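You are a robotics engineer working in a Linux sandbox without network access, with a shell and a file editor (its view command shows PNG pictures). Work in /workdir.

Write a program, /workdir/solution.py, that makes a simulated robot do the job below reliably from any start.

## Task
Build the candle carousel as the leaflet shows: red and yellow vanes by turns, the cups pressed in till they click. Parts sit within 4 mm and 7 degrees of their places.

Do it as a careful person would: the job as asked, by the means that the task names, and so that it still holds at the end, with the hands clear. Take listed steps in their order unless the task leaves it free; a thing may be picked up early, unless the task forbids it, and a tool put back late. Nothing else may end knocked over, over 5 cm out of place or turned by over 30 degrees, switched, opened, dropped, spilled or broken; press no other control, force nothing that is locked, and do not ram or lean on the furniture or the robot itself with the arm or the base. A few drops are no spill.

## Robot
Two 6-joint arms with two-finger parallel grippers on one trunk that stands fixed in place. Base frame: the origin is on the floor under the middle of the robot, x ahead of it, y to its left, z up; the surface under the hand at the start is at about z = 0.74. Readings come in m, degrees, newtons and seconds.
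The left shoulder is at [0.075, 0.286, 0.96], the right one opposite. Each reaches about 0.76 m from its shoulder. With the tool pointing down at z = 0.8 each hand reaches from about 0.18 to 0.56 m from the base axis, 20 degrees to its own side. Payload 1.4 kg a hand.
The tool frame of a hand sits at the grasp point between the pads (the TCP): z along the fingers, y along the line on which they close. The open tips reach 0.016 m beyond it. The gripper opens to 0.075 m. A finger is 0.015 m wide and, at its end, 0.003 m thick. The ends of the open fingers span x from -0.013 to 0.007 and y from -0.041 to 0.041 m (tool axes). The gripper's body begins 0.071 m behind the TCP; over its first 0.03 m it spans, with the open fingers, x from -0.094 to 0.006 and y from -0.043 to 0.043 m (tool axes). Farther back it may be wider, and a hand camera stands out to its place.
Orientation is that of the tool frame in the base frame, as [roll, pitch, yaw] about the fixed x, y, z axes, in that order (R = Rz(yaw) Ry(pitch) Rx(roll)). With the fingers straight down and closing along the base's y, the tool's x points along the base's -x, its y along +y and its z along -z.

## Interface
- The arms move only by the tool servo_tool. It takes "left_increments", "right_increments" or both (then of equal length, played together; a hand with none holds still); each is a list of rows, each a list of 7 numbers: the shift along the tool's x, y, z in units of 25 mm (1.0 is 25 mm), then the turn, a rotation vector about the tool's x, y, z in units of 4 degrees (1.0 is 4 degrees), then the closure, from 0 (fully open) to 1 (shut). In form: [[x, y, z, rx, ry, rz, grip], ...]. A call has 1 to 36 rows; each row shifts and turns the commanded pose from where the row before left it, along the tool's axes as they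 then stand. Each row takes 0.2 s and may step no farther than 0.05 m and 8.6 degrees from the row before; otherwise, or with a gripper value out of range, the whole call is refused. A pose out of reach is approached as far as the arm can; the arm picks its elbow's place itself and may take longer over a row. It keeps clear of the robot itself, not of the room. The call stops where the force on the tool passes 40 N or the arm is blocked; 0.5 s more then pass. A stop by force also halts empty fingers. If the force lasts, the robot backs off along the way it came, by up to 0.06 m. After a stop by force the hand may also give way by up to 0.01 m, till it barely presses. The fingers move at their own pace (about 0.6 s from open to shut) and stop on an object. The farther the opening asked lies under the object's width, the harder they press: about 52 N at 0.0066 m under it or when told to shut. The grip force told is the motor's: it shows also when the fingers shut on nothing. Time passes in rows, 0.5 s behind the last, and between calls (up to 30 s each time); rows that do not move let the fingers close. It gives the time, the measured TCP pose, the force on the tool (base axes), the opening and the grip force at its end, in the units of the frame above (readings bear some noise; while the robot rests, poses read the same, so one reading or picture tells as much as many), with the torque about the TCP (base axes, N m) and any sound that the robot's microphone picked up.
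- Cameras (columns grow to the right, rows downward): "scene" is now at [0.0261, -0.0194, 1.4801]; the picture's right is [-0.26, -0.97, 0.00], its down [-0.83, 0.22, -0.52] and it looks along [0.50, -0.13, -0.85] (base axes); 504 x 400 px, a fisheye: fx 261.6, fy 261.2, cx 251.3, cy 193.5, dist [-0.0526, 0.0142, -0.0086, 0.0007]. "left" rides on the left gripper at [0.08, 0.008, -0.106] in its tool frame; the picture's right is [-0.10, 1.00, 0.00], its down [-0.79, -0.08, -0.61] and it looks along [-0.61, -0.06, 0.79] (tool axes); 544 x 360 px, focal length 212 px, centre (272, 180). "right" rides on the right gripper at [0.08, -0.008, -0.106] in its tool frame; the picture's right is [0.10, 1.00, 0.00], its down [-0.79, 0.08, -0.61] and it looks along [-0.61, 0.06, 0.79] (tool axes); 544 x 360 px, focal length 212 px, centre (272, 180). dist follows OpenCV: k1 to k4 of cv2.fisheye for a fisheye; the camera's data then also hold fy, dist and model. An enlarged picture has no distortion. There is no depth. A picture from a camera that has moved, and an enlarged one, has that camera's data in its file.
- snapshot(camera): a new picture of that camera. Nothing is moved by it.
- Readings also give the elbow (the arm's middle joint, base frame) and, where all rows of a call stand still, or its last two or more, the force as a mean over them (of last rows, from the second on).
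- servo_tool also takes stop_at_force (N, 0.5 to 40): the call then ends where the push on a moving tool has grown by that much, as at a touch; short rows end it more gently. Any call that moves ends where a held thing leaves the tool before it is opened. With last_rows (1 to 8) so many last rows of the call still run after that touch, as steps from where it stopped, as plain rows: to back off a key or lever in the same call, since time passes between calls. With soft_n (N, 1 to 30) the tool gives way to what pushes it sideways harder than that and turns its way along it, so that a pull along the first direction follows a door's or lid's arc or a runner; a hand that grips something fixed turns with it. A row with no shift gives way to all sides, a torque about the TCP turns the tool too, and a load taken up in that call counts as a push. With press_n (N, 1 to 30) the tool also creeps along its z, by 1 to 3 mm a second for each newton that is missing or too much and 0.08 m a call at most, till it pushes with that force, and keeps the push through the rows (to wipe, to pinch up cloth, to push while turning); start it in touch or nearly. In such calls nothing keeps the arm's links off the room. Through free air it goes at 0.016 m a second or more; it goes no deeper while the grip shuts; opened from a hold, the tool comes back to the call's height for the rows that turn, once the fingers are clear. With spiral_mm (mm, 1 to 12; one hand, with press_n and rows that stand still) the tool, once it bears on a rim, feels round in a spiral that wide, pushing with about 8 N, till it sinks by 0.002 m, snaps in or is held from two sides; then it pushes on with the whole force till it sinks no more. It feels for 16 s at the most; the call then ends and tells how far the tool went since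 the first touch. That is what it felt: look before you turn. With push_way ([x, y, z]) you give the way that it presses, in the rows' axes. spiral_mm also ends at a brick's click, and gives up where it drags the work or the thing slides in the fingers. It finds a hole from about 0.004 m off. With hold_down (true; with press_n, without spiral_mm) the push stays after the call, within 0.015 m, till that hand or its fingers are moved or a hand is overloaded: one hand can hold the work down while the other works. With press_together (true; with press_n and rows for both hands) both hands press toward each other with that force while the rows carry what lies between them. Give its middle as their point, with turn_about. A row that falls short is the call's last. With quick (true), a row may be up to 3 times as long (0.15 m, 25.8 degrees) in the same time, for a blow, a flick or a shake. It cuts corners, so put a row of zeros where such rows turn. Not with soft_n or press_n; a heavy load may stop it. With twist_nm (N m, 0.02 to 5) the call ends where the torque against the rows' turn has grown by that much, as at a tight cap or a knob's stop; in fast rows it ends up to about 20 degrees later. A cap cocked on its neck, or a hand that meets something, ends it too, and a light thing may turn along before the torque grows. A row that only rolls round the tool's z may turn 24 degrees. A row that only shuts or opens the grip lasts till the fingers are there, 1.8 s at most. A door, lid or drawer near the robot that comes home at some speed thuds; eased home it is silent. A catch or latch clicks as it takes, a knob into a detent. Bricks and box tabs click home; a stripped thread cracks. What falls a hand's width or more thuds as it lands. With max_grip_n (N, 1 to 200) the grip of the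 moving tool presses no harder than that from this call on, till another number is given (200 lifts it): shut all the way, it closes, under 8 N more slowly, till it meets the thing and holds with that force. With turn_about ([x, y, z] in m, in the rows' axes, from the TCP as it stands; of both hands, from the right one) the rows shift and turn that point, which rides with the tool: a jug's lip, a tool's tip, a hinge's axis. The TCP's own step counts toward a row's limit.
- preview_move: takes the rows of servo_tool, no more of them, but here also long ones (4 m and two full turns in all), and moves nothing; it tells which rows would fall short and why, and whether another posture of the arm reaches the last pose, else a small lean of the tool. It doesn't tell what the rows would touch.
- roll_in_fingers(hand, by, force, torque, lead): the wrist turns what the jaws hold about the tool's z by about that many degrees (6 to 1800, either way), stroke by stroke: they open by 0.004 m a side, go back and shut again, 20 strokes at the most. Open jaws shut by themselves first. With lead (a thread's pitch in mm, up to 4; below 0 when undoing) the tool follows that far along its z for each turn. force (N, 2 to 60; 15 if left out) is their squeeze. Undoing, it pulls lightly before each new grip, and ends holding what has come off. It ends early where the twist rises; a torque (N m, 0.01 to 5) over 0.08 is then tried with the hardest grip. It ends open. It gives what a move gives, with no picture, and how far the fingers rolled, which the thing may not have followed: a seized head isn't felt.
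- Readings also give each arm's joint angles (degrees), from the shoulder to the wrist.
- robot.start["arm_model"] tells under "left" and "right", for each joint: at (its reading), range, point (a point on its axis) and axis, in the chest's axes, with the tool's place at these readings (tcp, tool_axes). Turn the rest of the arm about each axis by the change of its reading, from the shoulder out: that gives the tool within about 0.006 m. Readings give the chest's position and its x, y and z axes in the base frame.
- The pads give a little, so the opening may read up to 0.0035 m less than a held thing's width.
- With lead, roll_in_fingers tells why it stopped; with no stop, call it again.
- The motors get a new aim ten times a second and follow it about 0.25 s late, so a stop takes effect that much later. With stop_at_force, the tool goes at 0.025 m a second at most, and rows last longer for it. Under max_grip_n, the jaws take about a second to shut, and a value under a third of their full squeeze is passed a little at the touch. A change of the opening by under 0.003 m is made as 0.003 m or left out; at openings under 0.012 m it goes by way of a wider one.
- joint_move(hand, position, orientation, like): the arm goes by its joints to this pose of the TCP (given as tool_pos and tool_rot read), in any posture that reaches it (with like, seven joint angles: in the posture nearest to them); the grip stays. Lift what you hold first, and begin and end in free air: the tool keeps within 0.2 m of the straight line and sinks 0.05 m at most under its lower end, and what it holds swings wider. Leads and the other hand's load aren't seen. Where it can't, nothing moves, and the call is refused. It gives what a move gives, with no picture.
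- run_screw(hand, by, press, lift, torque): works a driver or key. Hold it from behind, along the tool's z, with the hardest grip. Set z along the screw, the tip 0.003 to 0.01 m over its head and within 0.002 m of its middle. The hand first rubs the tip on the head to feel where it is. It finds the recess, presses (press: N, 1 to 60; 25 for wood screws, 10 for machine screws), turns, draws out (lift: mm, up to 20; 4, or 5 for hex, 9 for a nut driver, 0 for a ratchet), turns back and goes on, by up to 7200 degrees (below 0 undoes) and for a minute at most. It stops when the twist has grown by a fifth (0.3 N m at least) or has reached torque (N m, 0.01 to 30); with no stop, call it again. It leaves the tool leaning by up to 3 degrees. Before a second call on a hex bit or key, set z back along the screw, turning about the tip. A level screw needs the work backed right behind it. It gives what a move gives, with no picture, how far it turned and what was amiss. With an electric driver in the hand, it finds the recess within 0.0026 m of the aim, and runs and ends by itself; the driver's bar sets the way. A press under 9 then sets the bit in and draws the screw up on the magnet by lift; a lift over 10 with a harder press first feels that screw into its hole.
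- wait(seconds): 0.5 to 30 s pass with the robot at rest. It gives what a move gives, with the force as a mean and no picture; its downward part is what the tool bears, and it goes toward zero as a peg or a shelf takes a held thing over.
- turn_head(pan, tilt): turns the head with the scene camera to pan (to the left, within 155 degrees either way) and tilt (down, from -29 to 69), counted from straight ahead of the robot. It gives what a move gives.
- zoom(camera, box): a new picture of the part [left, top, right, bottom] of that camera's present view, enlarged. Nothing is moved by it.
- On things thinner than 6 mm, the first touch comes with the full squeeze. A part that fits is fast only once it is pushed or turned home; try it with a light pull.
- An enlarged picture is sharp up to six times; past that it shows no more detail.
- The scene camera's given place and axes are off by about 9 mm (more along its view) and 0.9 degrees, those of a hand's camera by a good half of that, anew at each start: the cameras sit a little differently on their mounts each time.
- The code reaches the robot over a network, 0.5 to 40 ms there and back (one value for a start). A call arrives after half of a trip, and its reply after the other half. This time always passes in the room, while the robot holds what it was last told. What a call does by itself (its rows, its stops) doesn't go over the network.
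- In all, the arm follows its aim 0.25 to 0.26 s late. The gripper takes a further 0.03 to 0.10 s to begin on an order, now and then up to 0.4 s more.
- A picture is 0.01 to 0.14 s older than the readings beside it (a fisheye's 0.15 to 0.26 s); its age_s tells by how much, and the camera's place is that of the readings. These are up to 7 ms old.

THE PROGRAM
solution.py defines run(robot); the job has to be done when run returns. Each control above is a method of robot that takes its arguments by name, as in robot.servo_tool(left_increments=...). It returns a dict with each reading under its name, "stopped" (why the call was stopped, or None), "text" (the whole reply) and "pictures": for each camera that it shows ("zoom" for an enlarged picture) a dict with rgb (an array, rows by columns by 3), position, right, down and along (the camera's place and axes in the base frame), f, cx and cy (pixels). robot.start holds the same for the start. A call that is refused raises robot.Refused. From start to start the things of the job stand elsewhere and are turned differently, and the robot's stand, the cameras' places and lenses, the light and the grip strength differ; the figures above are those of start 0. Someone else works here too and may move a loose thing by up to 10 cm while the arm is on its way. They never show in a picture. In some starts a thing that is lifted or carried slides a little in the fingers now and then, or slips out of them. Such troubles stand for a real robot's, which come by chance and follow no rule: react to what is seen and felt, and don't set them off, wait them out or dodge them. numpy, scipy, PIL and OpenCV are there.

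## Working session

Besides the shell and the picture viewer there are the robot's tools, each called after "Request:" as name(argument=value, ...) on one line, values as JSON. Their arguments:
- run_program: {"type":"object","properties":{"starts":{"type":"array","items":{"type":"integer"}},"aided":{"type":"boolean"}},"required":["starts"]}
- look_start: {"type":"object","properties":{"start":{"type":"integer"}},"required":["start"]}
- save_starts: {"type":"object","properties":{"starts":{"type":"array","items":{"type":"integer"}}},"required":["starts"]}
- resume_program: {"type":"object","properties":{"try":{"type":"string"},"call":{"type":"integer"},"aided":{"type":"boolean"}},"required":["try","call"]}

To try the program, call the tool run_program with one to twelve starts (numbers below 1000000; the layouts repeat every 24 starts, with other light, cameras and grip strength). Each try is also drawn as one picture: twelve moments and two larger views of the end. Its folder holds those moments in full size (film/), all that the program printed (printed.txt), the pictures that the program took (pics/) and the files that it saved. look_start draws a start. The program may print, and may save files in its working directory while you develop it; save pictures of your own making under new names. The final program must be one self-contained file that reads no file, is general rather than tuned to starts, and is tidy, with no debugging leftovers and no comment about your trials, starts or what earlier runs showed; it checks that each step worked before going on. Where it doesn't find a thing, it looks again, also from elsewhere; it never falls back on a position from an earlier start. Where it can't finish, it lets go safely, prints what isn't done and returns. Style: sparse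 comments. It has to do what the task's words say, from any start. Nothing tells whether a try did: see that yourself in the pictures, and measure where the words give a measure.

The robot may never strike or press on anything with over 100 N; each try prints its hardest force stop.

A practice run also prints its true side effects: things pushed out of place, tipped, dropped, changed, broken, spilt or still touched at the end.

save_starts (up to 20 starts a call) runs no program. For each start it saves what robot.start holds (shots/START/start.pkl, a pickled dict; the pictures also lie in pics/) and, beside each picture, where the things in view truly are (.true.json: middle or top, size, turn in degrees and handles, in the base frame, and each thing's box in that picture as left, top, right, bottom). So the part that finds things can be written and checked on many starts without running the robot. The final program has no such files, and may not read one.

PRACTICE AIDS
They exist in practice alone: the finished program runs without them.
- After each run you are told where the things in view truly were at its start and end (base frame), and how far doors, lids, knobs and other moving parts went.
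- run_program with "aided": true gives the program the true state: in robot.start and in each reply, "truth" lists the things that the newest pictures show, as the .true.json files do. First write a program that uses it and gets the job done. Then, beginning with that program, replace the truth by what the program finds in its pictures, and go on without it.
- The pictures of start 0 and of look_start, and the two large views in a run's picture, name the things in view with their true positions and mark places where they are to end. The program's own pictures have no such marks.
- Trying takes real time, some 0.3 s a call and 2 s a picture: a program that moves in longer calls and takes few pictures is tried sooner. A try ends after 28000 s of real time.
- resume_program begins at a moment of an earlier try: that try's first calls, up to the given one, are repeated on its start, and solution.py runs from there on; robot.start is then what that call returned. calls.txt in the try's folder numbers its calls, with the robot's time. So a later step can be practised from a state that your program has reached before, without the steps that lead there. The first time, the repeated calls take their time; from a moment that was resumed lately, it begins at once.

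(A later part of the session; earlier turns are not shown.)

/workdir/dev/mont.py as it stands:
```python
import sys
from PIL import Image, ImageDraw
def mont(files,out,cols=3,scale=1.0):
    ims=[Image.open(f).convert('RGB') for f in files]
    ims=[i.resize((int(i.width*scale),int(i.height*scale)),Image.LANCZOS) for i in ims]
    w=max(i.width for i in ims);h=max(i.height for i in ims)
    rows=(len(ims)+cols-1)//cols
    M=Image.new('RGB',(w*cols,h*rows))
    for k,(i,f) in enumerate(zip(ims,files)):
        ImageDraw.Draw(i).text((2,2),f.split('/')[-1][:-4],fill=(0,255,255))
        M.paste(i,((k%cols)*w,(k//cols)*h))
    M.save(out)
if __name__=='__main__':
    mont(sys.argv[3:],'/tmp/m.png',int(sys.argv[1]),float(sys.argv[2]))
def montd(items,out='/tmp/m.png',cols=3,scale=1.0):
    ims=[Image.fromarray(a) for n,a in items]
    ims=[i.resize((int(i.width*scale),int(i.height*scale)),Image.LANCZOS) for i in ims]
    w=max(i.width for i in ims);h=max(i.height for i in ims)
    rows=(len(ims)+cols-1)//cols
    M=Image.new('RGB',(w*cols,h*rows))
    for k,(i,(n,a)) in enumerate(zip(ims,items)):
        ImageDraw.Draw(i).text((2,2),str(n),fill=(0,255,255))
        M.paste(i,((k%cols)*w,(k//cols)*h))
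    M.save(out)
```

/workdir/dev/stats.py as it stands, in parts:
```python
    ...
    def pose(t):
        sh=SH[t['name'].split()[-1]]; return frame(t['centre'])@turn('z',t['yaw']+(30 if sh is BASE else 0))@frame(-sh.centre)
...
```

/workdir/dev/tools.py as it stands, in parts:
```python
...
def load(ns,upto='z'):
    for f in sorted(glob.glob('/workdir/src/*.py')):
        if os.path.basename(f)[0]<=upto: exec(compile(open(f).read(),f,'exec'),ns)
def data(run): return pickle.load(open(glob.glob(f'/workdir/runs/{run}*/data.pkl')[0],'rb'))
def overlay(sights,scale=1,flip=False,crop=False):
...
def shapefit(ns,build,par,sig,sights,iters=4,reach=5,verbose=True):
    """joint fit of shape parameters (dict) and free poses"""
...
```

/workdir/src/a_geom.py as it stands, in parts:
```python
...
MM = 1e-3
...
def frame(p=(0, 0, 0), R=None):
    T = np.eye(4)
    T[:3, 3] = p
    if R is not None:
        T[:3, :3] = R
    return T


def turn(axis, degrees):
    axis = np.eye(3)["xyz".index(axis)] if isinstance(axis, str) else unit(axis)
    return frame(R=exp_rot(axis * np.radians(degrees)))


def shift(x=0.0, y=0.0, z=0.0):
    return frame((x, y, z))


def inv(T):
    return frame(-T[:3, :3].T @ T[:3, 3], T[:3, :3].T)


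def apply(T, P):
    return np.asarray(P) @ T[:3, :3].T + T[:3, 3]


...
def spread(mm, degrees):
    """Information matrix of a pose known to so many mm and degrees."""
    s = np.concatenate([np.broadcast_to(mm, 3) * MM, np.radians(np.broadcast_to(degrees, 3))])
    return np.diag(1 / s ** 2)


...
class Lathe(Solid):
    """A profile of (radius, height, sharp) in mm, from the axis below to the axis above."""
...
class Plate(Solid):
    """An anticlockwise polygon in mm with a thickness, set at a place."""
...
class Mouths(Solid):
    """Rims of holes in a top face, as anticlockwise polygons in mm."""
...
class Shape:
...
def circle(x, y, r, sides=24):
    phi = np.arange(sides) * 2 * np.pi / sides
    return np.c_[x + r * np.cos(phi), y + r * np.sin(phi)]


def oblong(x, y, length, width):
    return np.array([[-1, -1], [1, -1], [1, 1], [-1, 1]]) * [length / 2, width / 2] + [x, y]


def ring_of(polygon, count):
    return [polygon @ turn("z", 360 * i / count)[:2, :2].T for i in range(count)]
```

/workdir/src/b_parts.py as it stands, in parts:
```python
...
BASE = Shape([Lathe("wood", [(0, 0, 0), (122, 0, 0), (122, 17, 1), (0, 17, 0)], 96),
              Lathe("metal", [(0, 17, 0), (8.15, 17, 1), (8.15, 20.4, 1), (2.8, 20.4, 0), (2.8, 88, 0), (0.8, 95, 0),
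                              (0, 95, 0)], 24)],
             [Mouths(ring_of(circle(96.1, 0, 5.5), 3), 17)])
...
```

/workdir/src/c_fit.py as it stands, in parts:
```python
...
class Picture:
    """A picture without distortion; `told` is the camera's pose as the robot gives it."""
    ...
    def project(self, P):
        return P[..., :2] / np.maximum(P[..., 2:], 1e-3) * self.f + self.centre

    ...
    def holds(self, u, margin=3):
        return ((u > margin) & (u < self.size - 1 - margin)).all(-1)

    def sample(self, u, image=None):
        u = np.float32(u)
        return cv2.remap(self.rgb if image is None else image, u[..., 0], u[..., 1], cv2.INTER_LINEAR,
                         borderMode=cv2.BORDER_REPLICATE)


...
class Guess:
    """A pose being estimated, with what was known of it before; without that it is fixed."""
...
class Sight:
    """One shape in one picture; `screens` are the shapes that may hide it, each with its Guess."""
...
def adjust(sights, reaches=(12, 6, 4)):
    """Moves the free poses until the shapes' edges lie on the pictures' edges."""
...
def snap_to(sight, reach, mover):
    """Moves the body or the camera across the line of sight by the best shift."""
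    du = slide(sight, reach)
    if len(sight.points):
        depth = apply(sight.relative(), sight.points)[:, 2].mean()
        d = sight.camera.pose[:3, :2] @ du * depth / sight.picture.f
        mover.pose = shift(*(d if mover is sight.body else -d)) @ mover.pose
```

View /tmp/m.png

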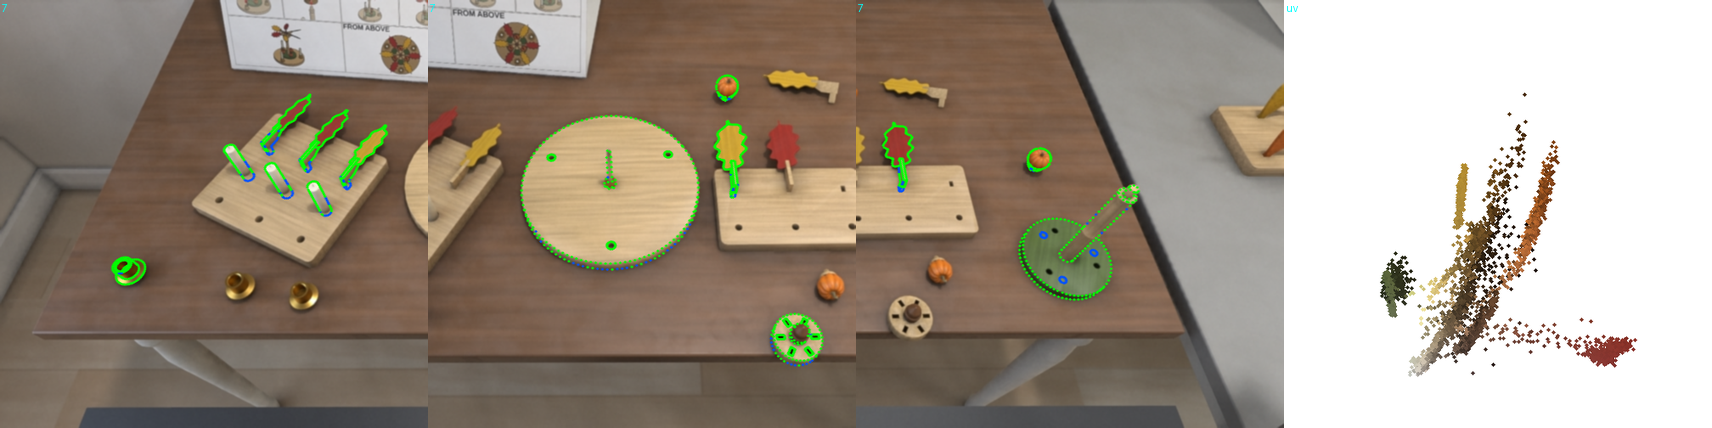

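```bash
cd /workdir/dev; cat > fit_boards.py <<'E'
from tools import *
load(globals(),'g')
def rounded(x,y,l,w,r): return np.vstack([circle(x+sx*(l/2-r),y+sy*(w/2-r),r,16)[np.arange(4*i,4*i+5)%16] for i,(sx,sy) in enumerate(((1,1),(-1,1),(-1,-1),(1,-1)))])
def board(p,key):
    rows=[p['a'],p['b']] if key=='L' else [p['c']]
    x0,x1,w,h=(p[key+k] for k in('0','1','w','h'))
    return Shape([Plate('wood',rounded((x0+x1)/2,0,x1-x0,w,p['r']),h,shift(0,0,h/2*MM))],[Mouths([circle(rows[-1],y,p[key+'r']) for y in(-75,0,75)],h)])
par=dict(a=-53,b=-110,c=-60,r=10,L0=-135,L1=60,Lw=210,Lh=20,Lr=5.5,R0=-85,R1=25,Rw=210,Rh=19,Rr=4.7)
SS=[];TT=[];LL=[]
def tt(p): return Shape([Lathe("green", [(0, 0, 0), (61, 0, 1), (61, p['h'], 1), (0, p['h'], 0)]),
   Lathe("wood", [(0, p['h'], 0), (p['r'], p['h'], 1), (p['r'], p['s'], 1), (p['pr'], p['s'], 1), (p['pr'], 191, 1), (0, 191, 0)])],[Mouths(ring_of(circle(p['hr'], 0, p['hh']), 3), p['h'])])
tp=dict(h=12,r=10,s=177,pr=5,hr=41,hh=4.7)
def lf(p): return Shape([Plate('x',oblong(0,125,p['w'],250),1,turn('z',-90)@turn('x',90-p['lean']))])
lp=dict(w=400,lean=18)
for st in (2,3,4,7,9,10,11):
    d=data(f'012_start{st}'); T=list({(t['name'],tuple(t['centre'])):t for p in d['P'] for t in p[3] or []}.values()); P=[Picture(p[1]) for p in d['P'][1:]]
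    b=[t for t in T if 'base' in t['name']][0]; cam=Guess(P[1].told,spread(8,.8)); s=Sight(P[1],cam,BASE,Guess(frame([*b['centre'][:2],.74])@turn('z',b['yaw']+30))); snap_to(s,30,cam); adjust([s]); E=cam.pose@inv(P[1].told)
    for key,k,sg in(('L',0,1),('R',2,-1)):
        v=[t for t in T if 'red' in t['name'] and t['tilt']==3 and t['centre'][1]*sg>0]
        if not v: continue
        v=min(v,key=lambda t:t['centre'][1]); g=Guess(frame([*v['centre'][:2],.74])@turn('z',v['yaw'])@shift(-.0535),spread([.7,.7,.01],[.01,.01,1]))
        s=Sight(P[k],Guess(E@P[k].told,spread(2,.1)),board(par,key),g); s.key=key; SS.append(s)
    t=[t for t in T if 'turnt' in t['name']][0]; g=Guess(frame([*t['centre'][:2],.74])@turn('z',t['yaw']+90),spread([3,3,.01],[.01,.01,5])); s=Sight(P[2],Guess(E@P[2].told),tt(tp),g); snap_to(s,8,g); adjust([s]); TT.append(s)
    # leaflet: white mask on the table plane
    xs,ys=np.meshgrid(np.arange(.55,.9,.002),np.arange(0,.62,.002),indexing='ij'); G=np.stack([xs,ys,0*xs+.74],-1)
    pts=[]
    for k in(0,1):
        u=P[k].project(apply(inv(E@P[k].told),G)); c=P[k].sample(u); m=(c[...,2]>.85*c[...,0])&(c.mean(-1)>140)&P[k].holds(u); pts.append(m)
    m=pts[0]|pts[1]; cols=np.nonzero(m.sum(0)>8)[0]; xx=xs[m.argmax(0)[cols],0]; yy=ys[0,cols]; mid=slice(len(cols)//4,3*len(cols)//4); a=np.polyfit(yy[mid],xx[mid],1); on=np.abs(np.polyval(a,yy)-xx)<.006
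    y0,y1=yy[on].min(),yy[on].max(); print(st,a,y0,y1,np.polyval(a,(y0+y1)/2))
    g=Guess(frame([np.polyval(a,(y0+y1)/2),(y0+y1)/2,.74])@turn('z',-np.degrees(np.arctan(a[0]))),spread([10,10,.01],[.01,.01,3])); lp['w']=(y1-y0)*1000
    LL+=[Sight(P[k],Guess(E@P[k].told),lf(lp),g) for k in(0,1)]
for r in(16,12,8,5,4): par=shapefit(globals(),board,par,{'*':8,'a':0,'r':2},SS,reach=r,verbose=r==4,iters=2); tp=shapefit(globals(),tt,tp,{'*':2},TT,reach=min(r,5),verbose=r==4,iters=2); lp=shapefit(globals(),lf,lp,{'*':20},LL,reach=r,verbose=r==4,iters=2)
montd([(0,overlay([SS[0],LL[0]])),(0,overlay([LL[1]])),(1,overlay([SS[1],TT[0]]))],cols=3)
E
python3 fit_boards.py
```

```text
2 [0.11 0.63] 0.044 0.466 0.6607334222212051
3 [-0.04  0.73] 0.152 0.5740000000000001 0.7145186525598566
4 [0.04 0.65] 0.11800000000000001 0.54 0.6616760380424833
7 [-0.09  0.77] 0.21 0.272 0.745071552422622Traceback (most recent call last):
  File "/workdir/dev/fit_boards.py", line 30, in <module>
    y0,y1=yy[on].min(),yy[on].max(); print(st,a,y0,y1,np.polyval(a,(y0+y1)/2))
          ~~~~~~~~~~^^
    return umr_minimum(a, axis, None, out, keepdims, initial, where)
ValueError: zero-size array to reduction operation minimum which has no identity
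```

View /tmp/m.png

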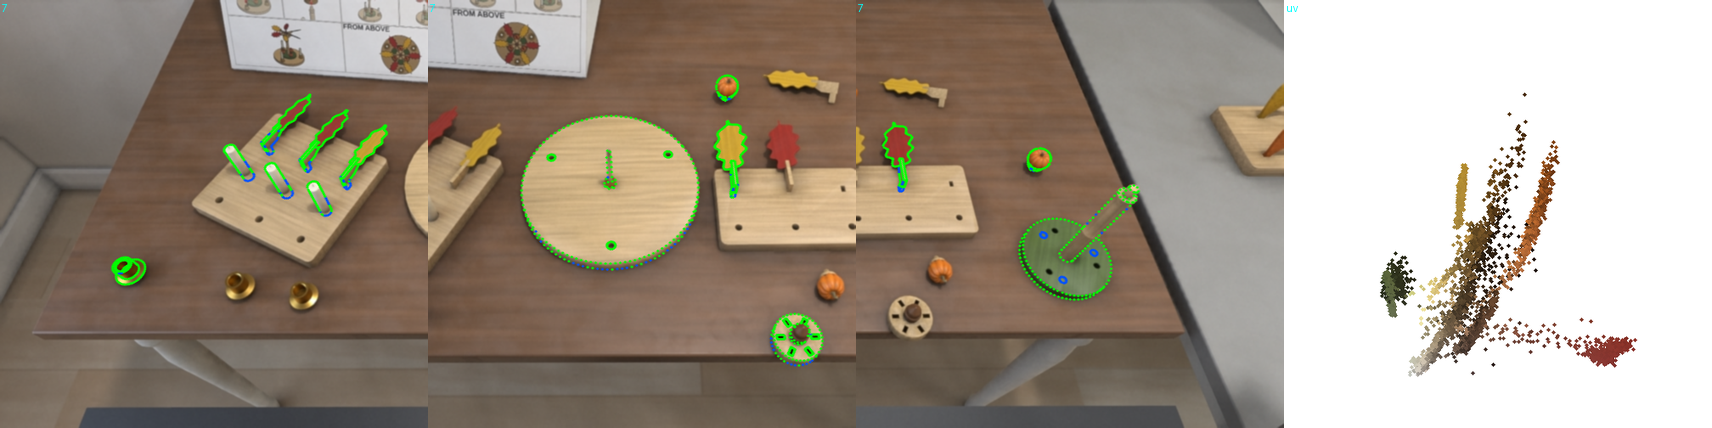

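```bash
cd /workdir/dev; sed -i 's/    m=pts\[0\]|pts\[1\]; /    m=pts[0]|pts[1]; n,lab,S,_=cv2.connectedComponentsWithStats(m.astype(np.uint8)); m=lab==1+S[1:,4].argmax(); /; s/lp\[.w.\]=(y1-y0)\*1000/lp["w"]=420/' fit_boards.py; python3 fit_boards.py
```

```text
2 [0.11 0.63] 0.044 0.466 0.6607334222212051
3 [-0.04  0.73] 0.152 0.5740000000000001 0.7145186525598566
4 [0.04 0.65] 0.11800000000000001 0.54 0.6616760380424833
7 [0.09 0.72] 0.078 0.5 0.7500885026737972
9 [-0.02  0.75] 0.024 0.448 0.7470293770400726
10 [-0.08  0.79] 0.122 0.542 0.7588629929189614
11 [-0.02  0.72] 0.134 0.558 0.7138853351221494
score 0.91 b=-105.63(1.01) c=-53.82(1.07) r=9.18(0.31) L0=-131.01(0.99) L1=71.91(1.11) Lw=223.56(0.23) Lh=0.47(0.19) Lr=5.31(0.07) R0=-79.29(1.05) R1=42.42(1.14) Rw=203.25(0.25) Rh=0.41(0.17) Rr=4.22(0.07)
score 0.84 h=12.14(0.14) r=10.28(0.04) s=174.52(0.18) pr=5.31(0.08) hr=41.07(0.09) hh=4.08(0.07)
score 0.80 w=420.68(0.12) lean=30.29(0.13)
```

View /tmp/m.png

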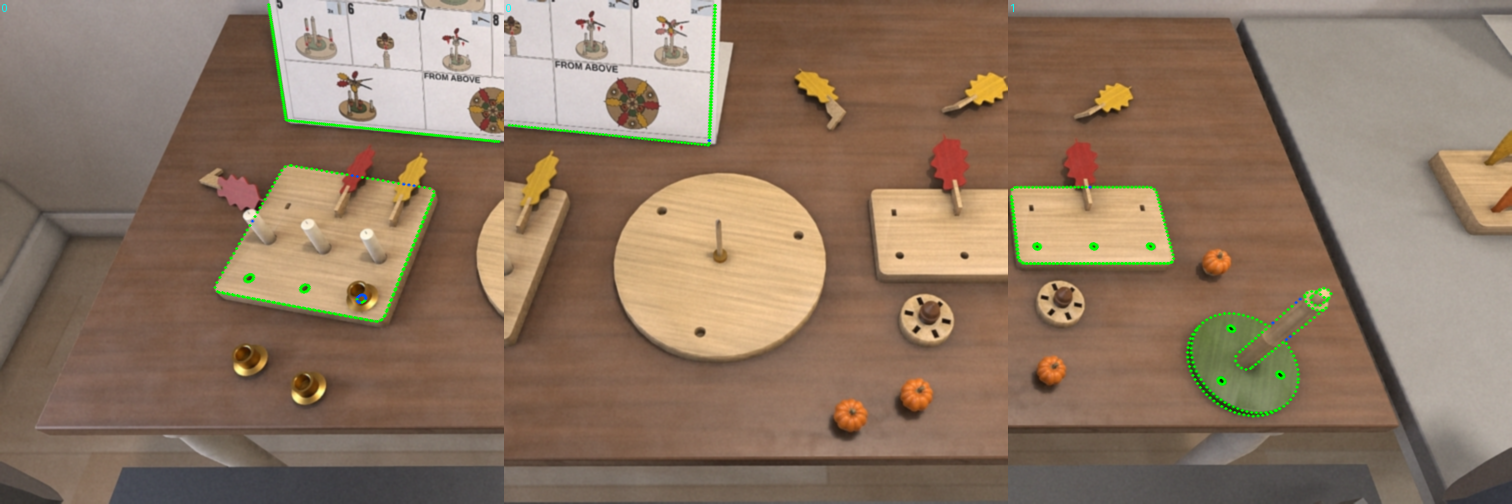

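```bash
cd /workdir/dev; sed -i "s/{'\*':8,'a':0,'r':2}/{'*':8,'a':0,'r':2,'Lh':0,'Rh':0}/; s/Rh=19/Rh=20/; s/L1=60,Lw=210/L1=58,Lw=220/; s/R1=25,Rw=210/R1=30,Rw=200/; s/for r in(16,12,8,5,4)/for r in(8,5,4)/" fit_boards.py; python3 fit_boards.py | tail -3
```

```text
score 0.83 b=-110.56(1.00) c=-61.65(1.06) r=9.50(0.26) L0=-135.50(0.99) L1=64.17(1.10) Lw=220.15(0.21) Lr=5.32(0.07) R0=-87.09(1.04) R1=32.96(1.13) Rw=199.28(0.24) Rr=4.22(0.07)
score 0.84 h=12.14(0.14) r=10.27(0.04) s=174.81(0.18) pr=5.29(0.08) hr=41.06(0.09) hh=4.08(0.07)
score 0.77 w=414.64(0.13) lean=20.66(0.15)
```

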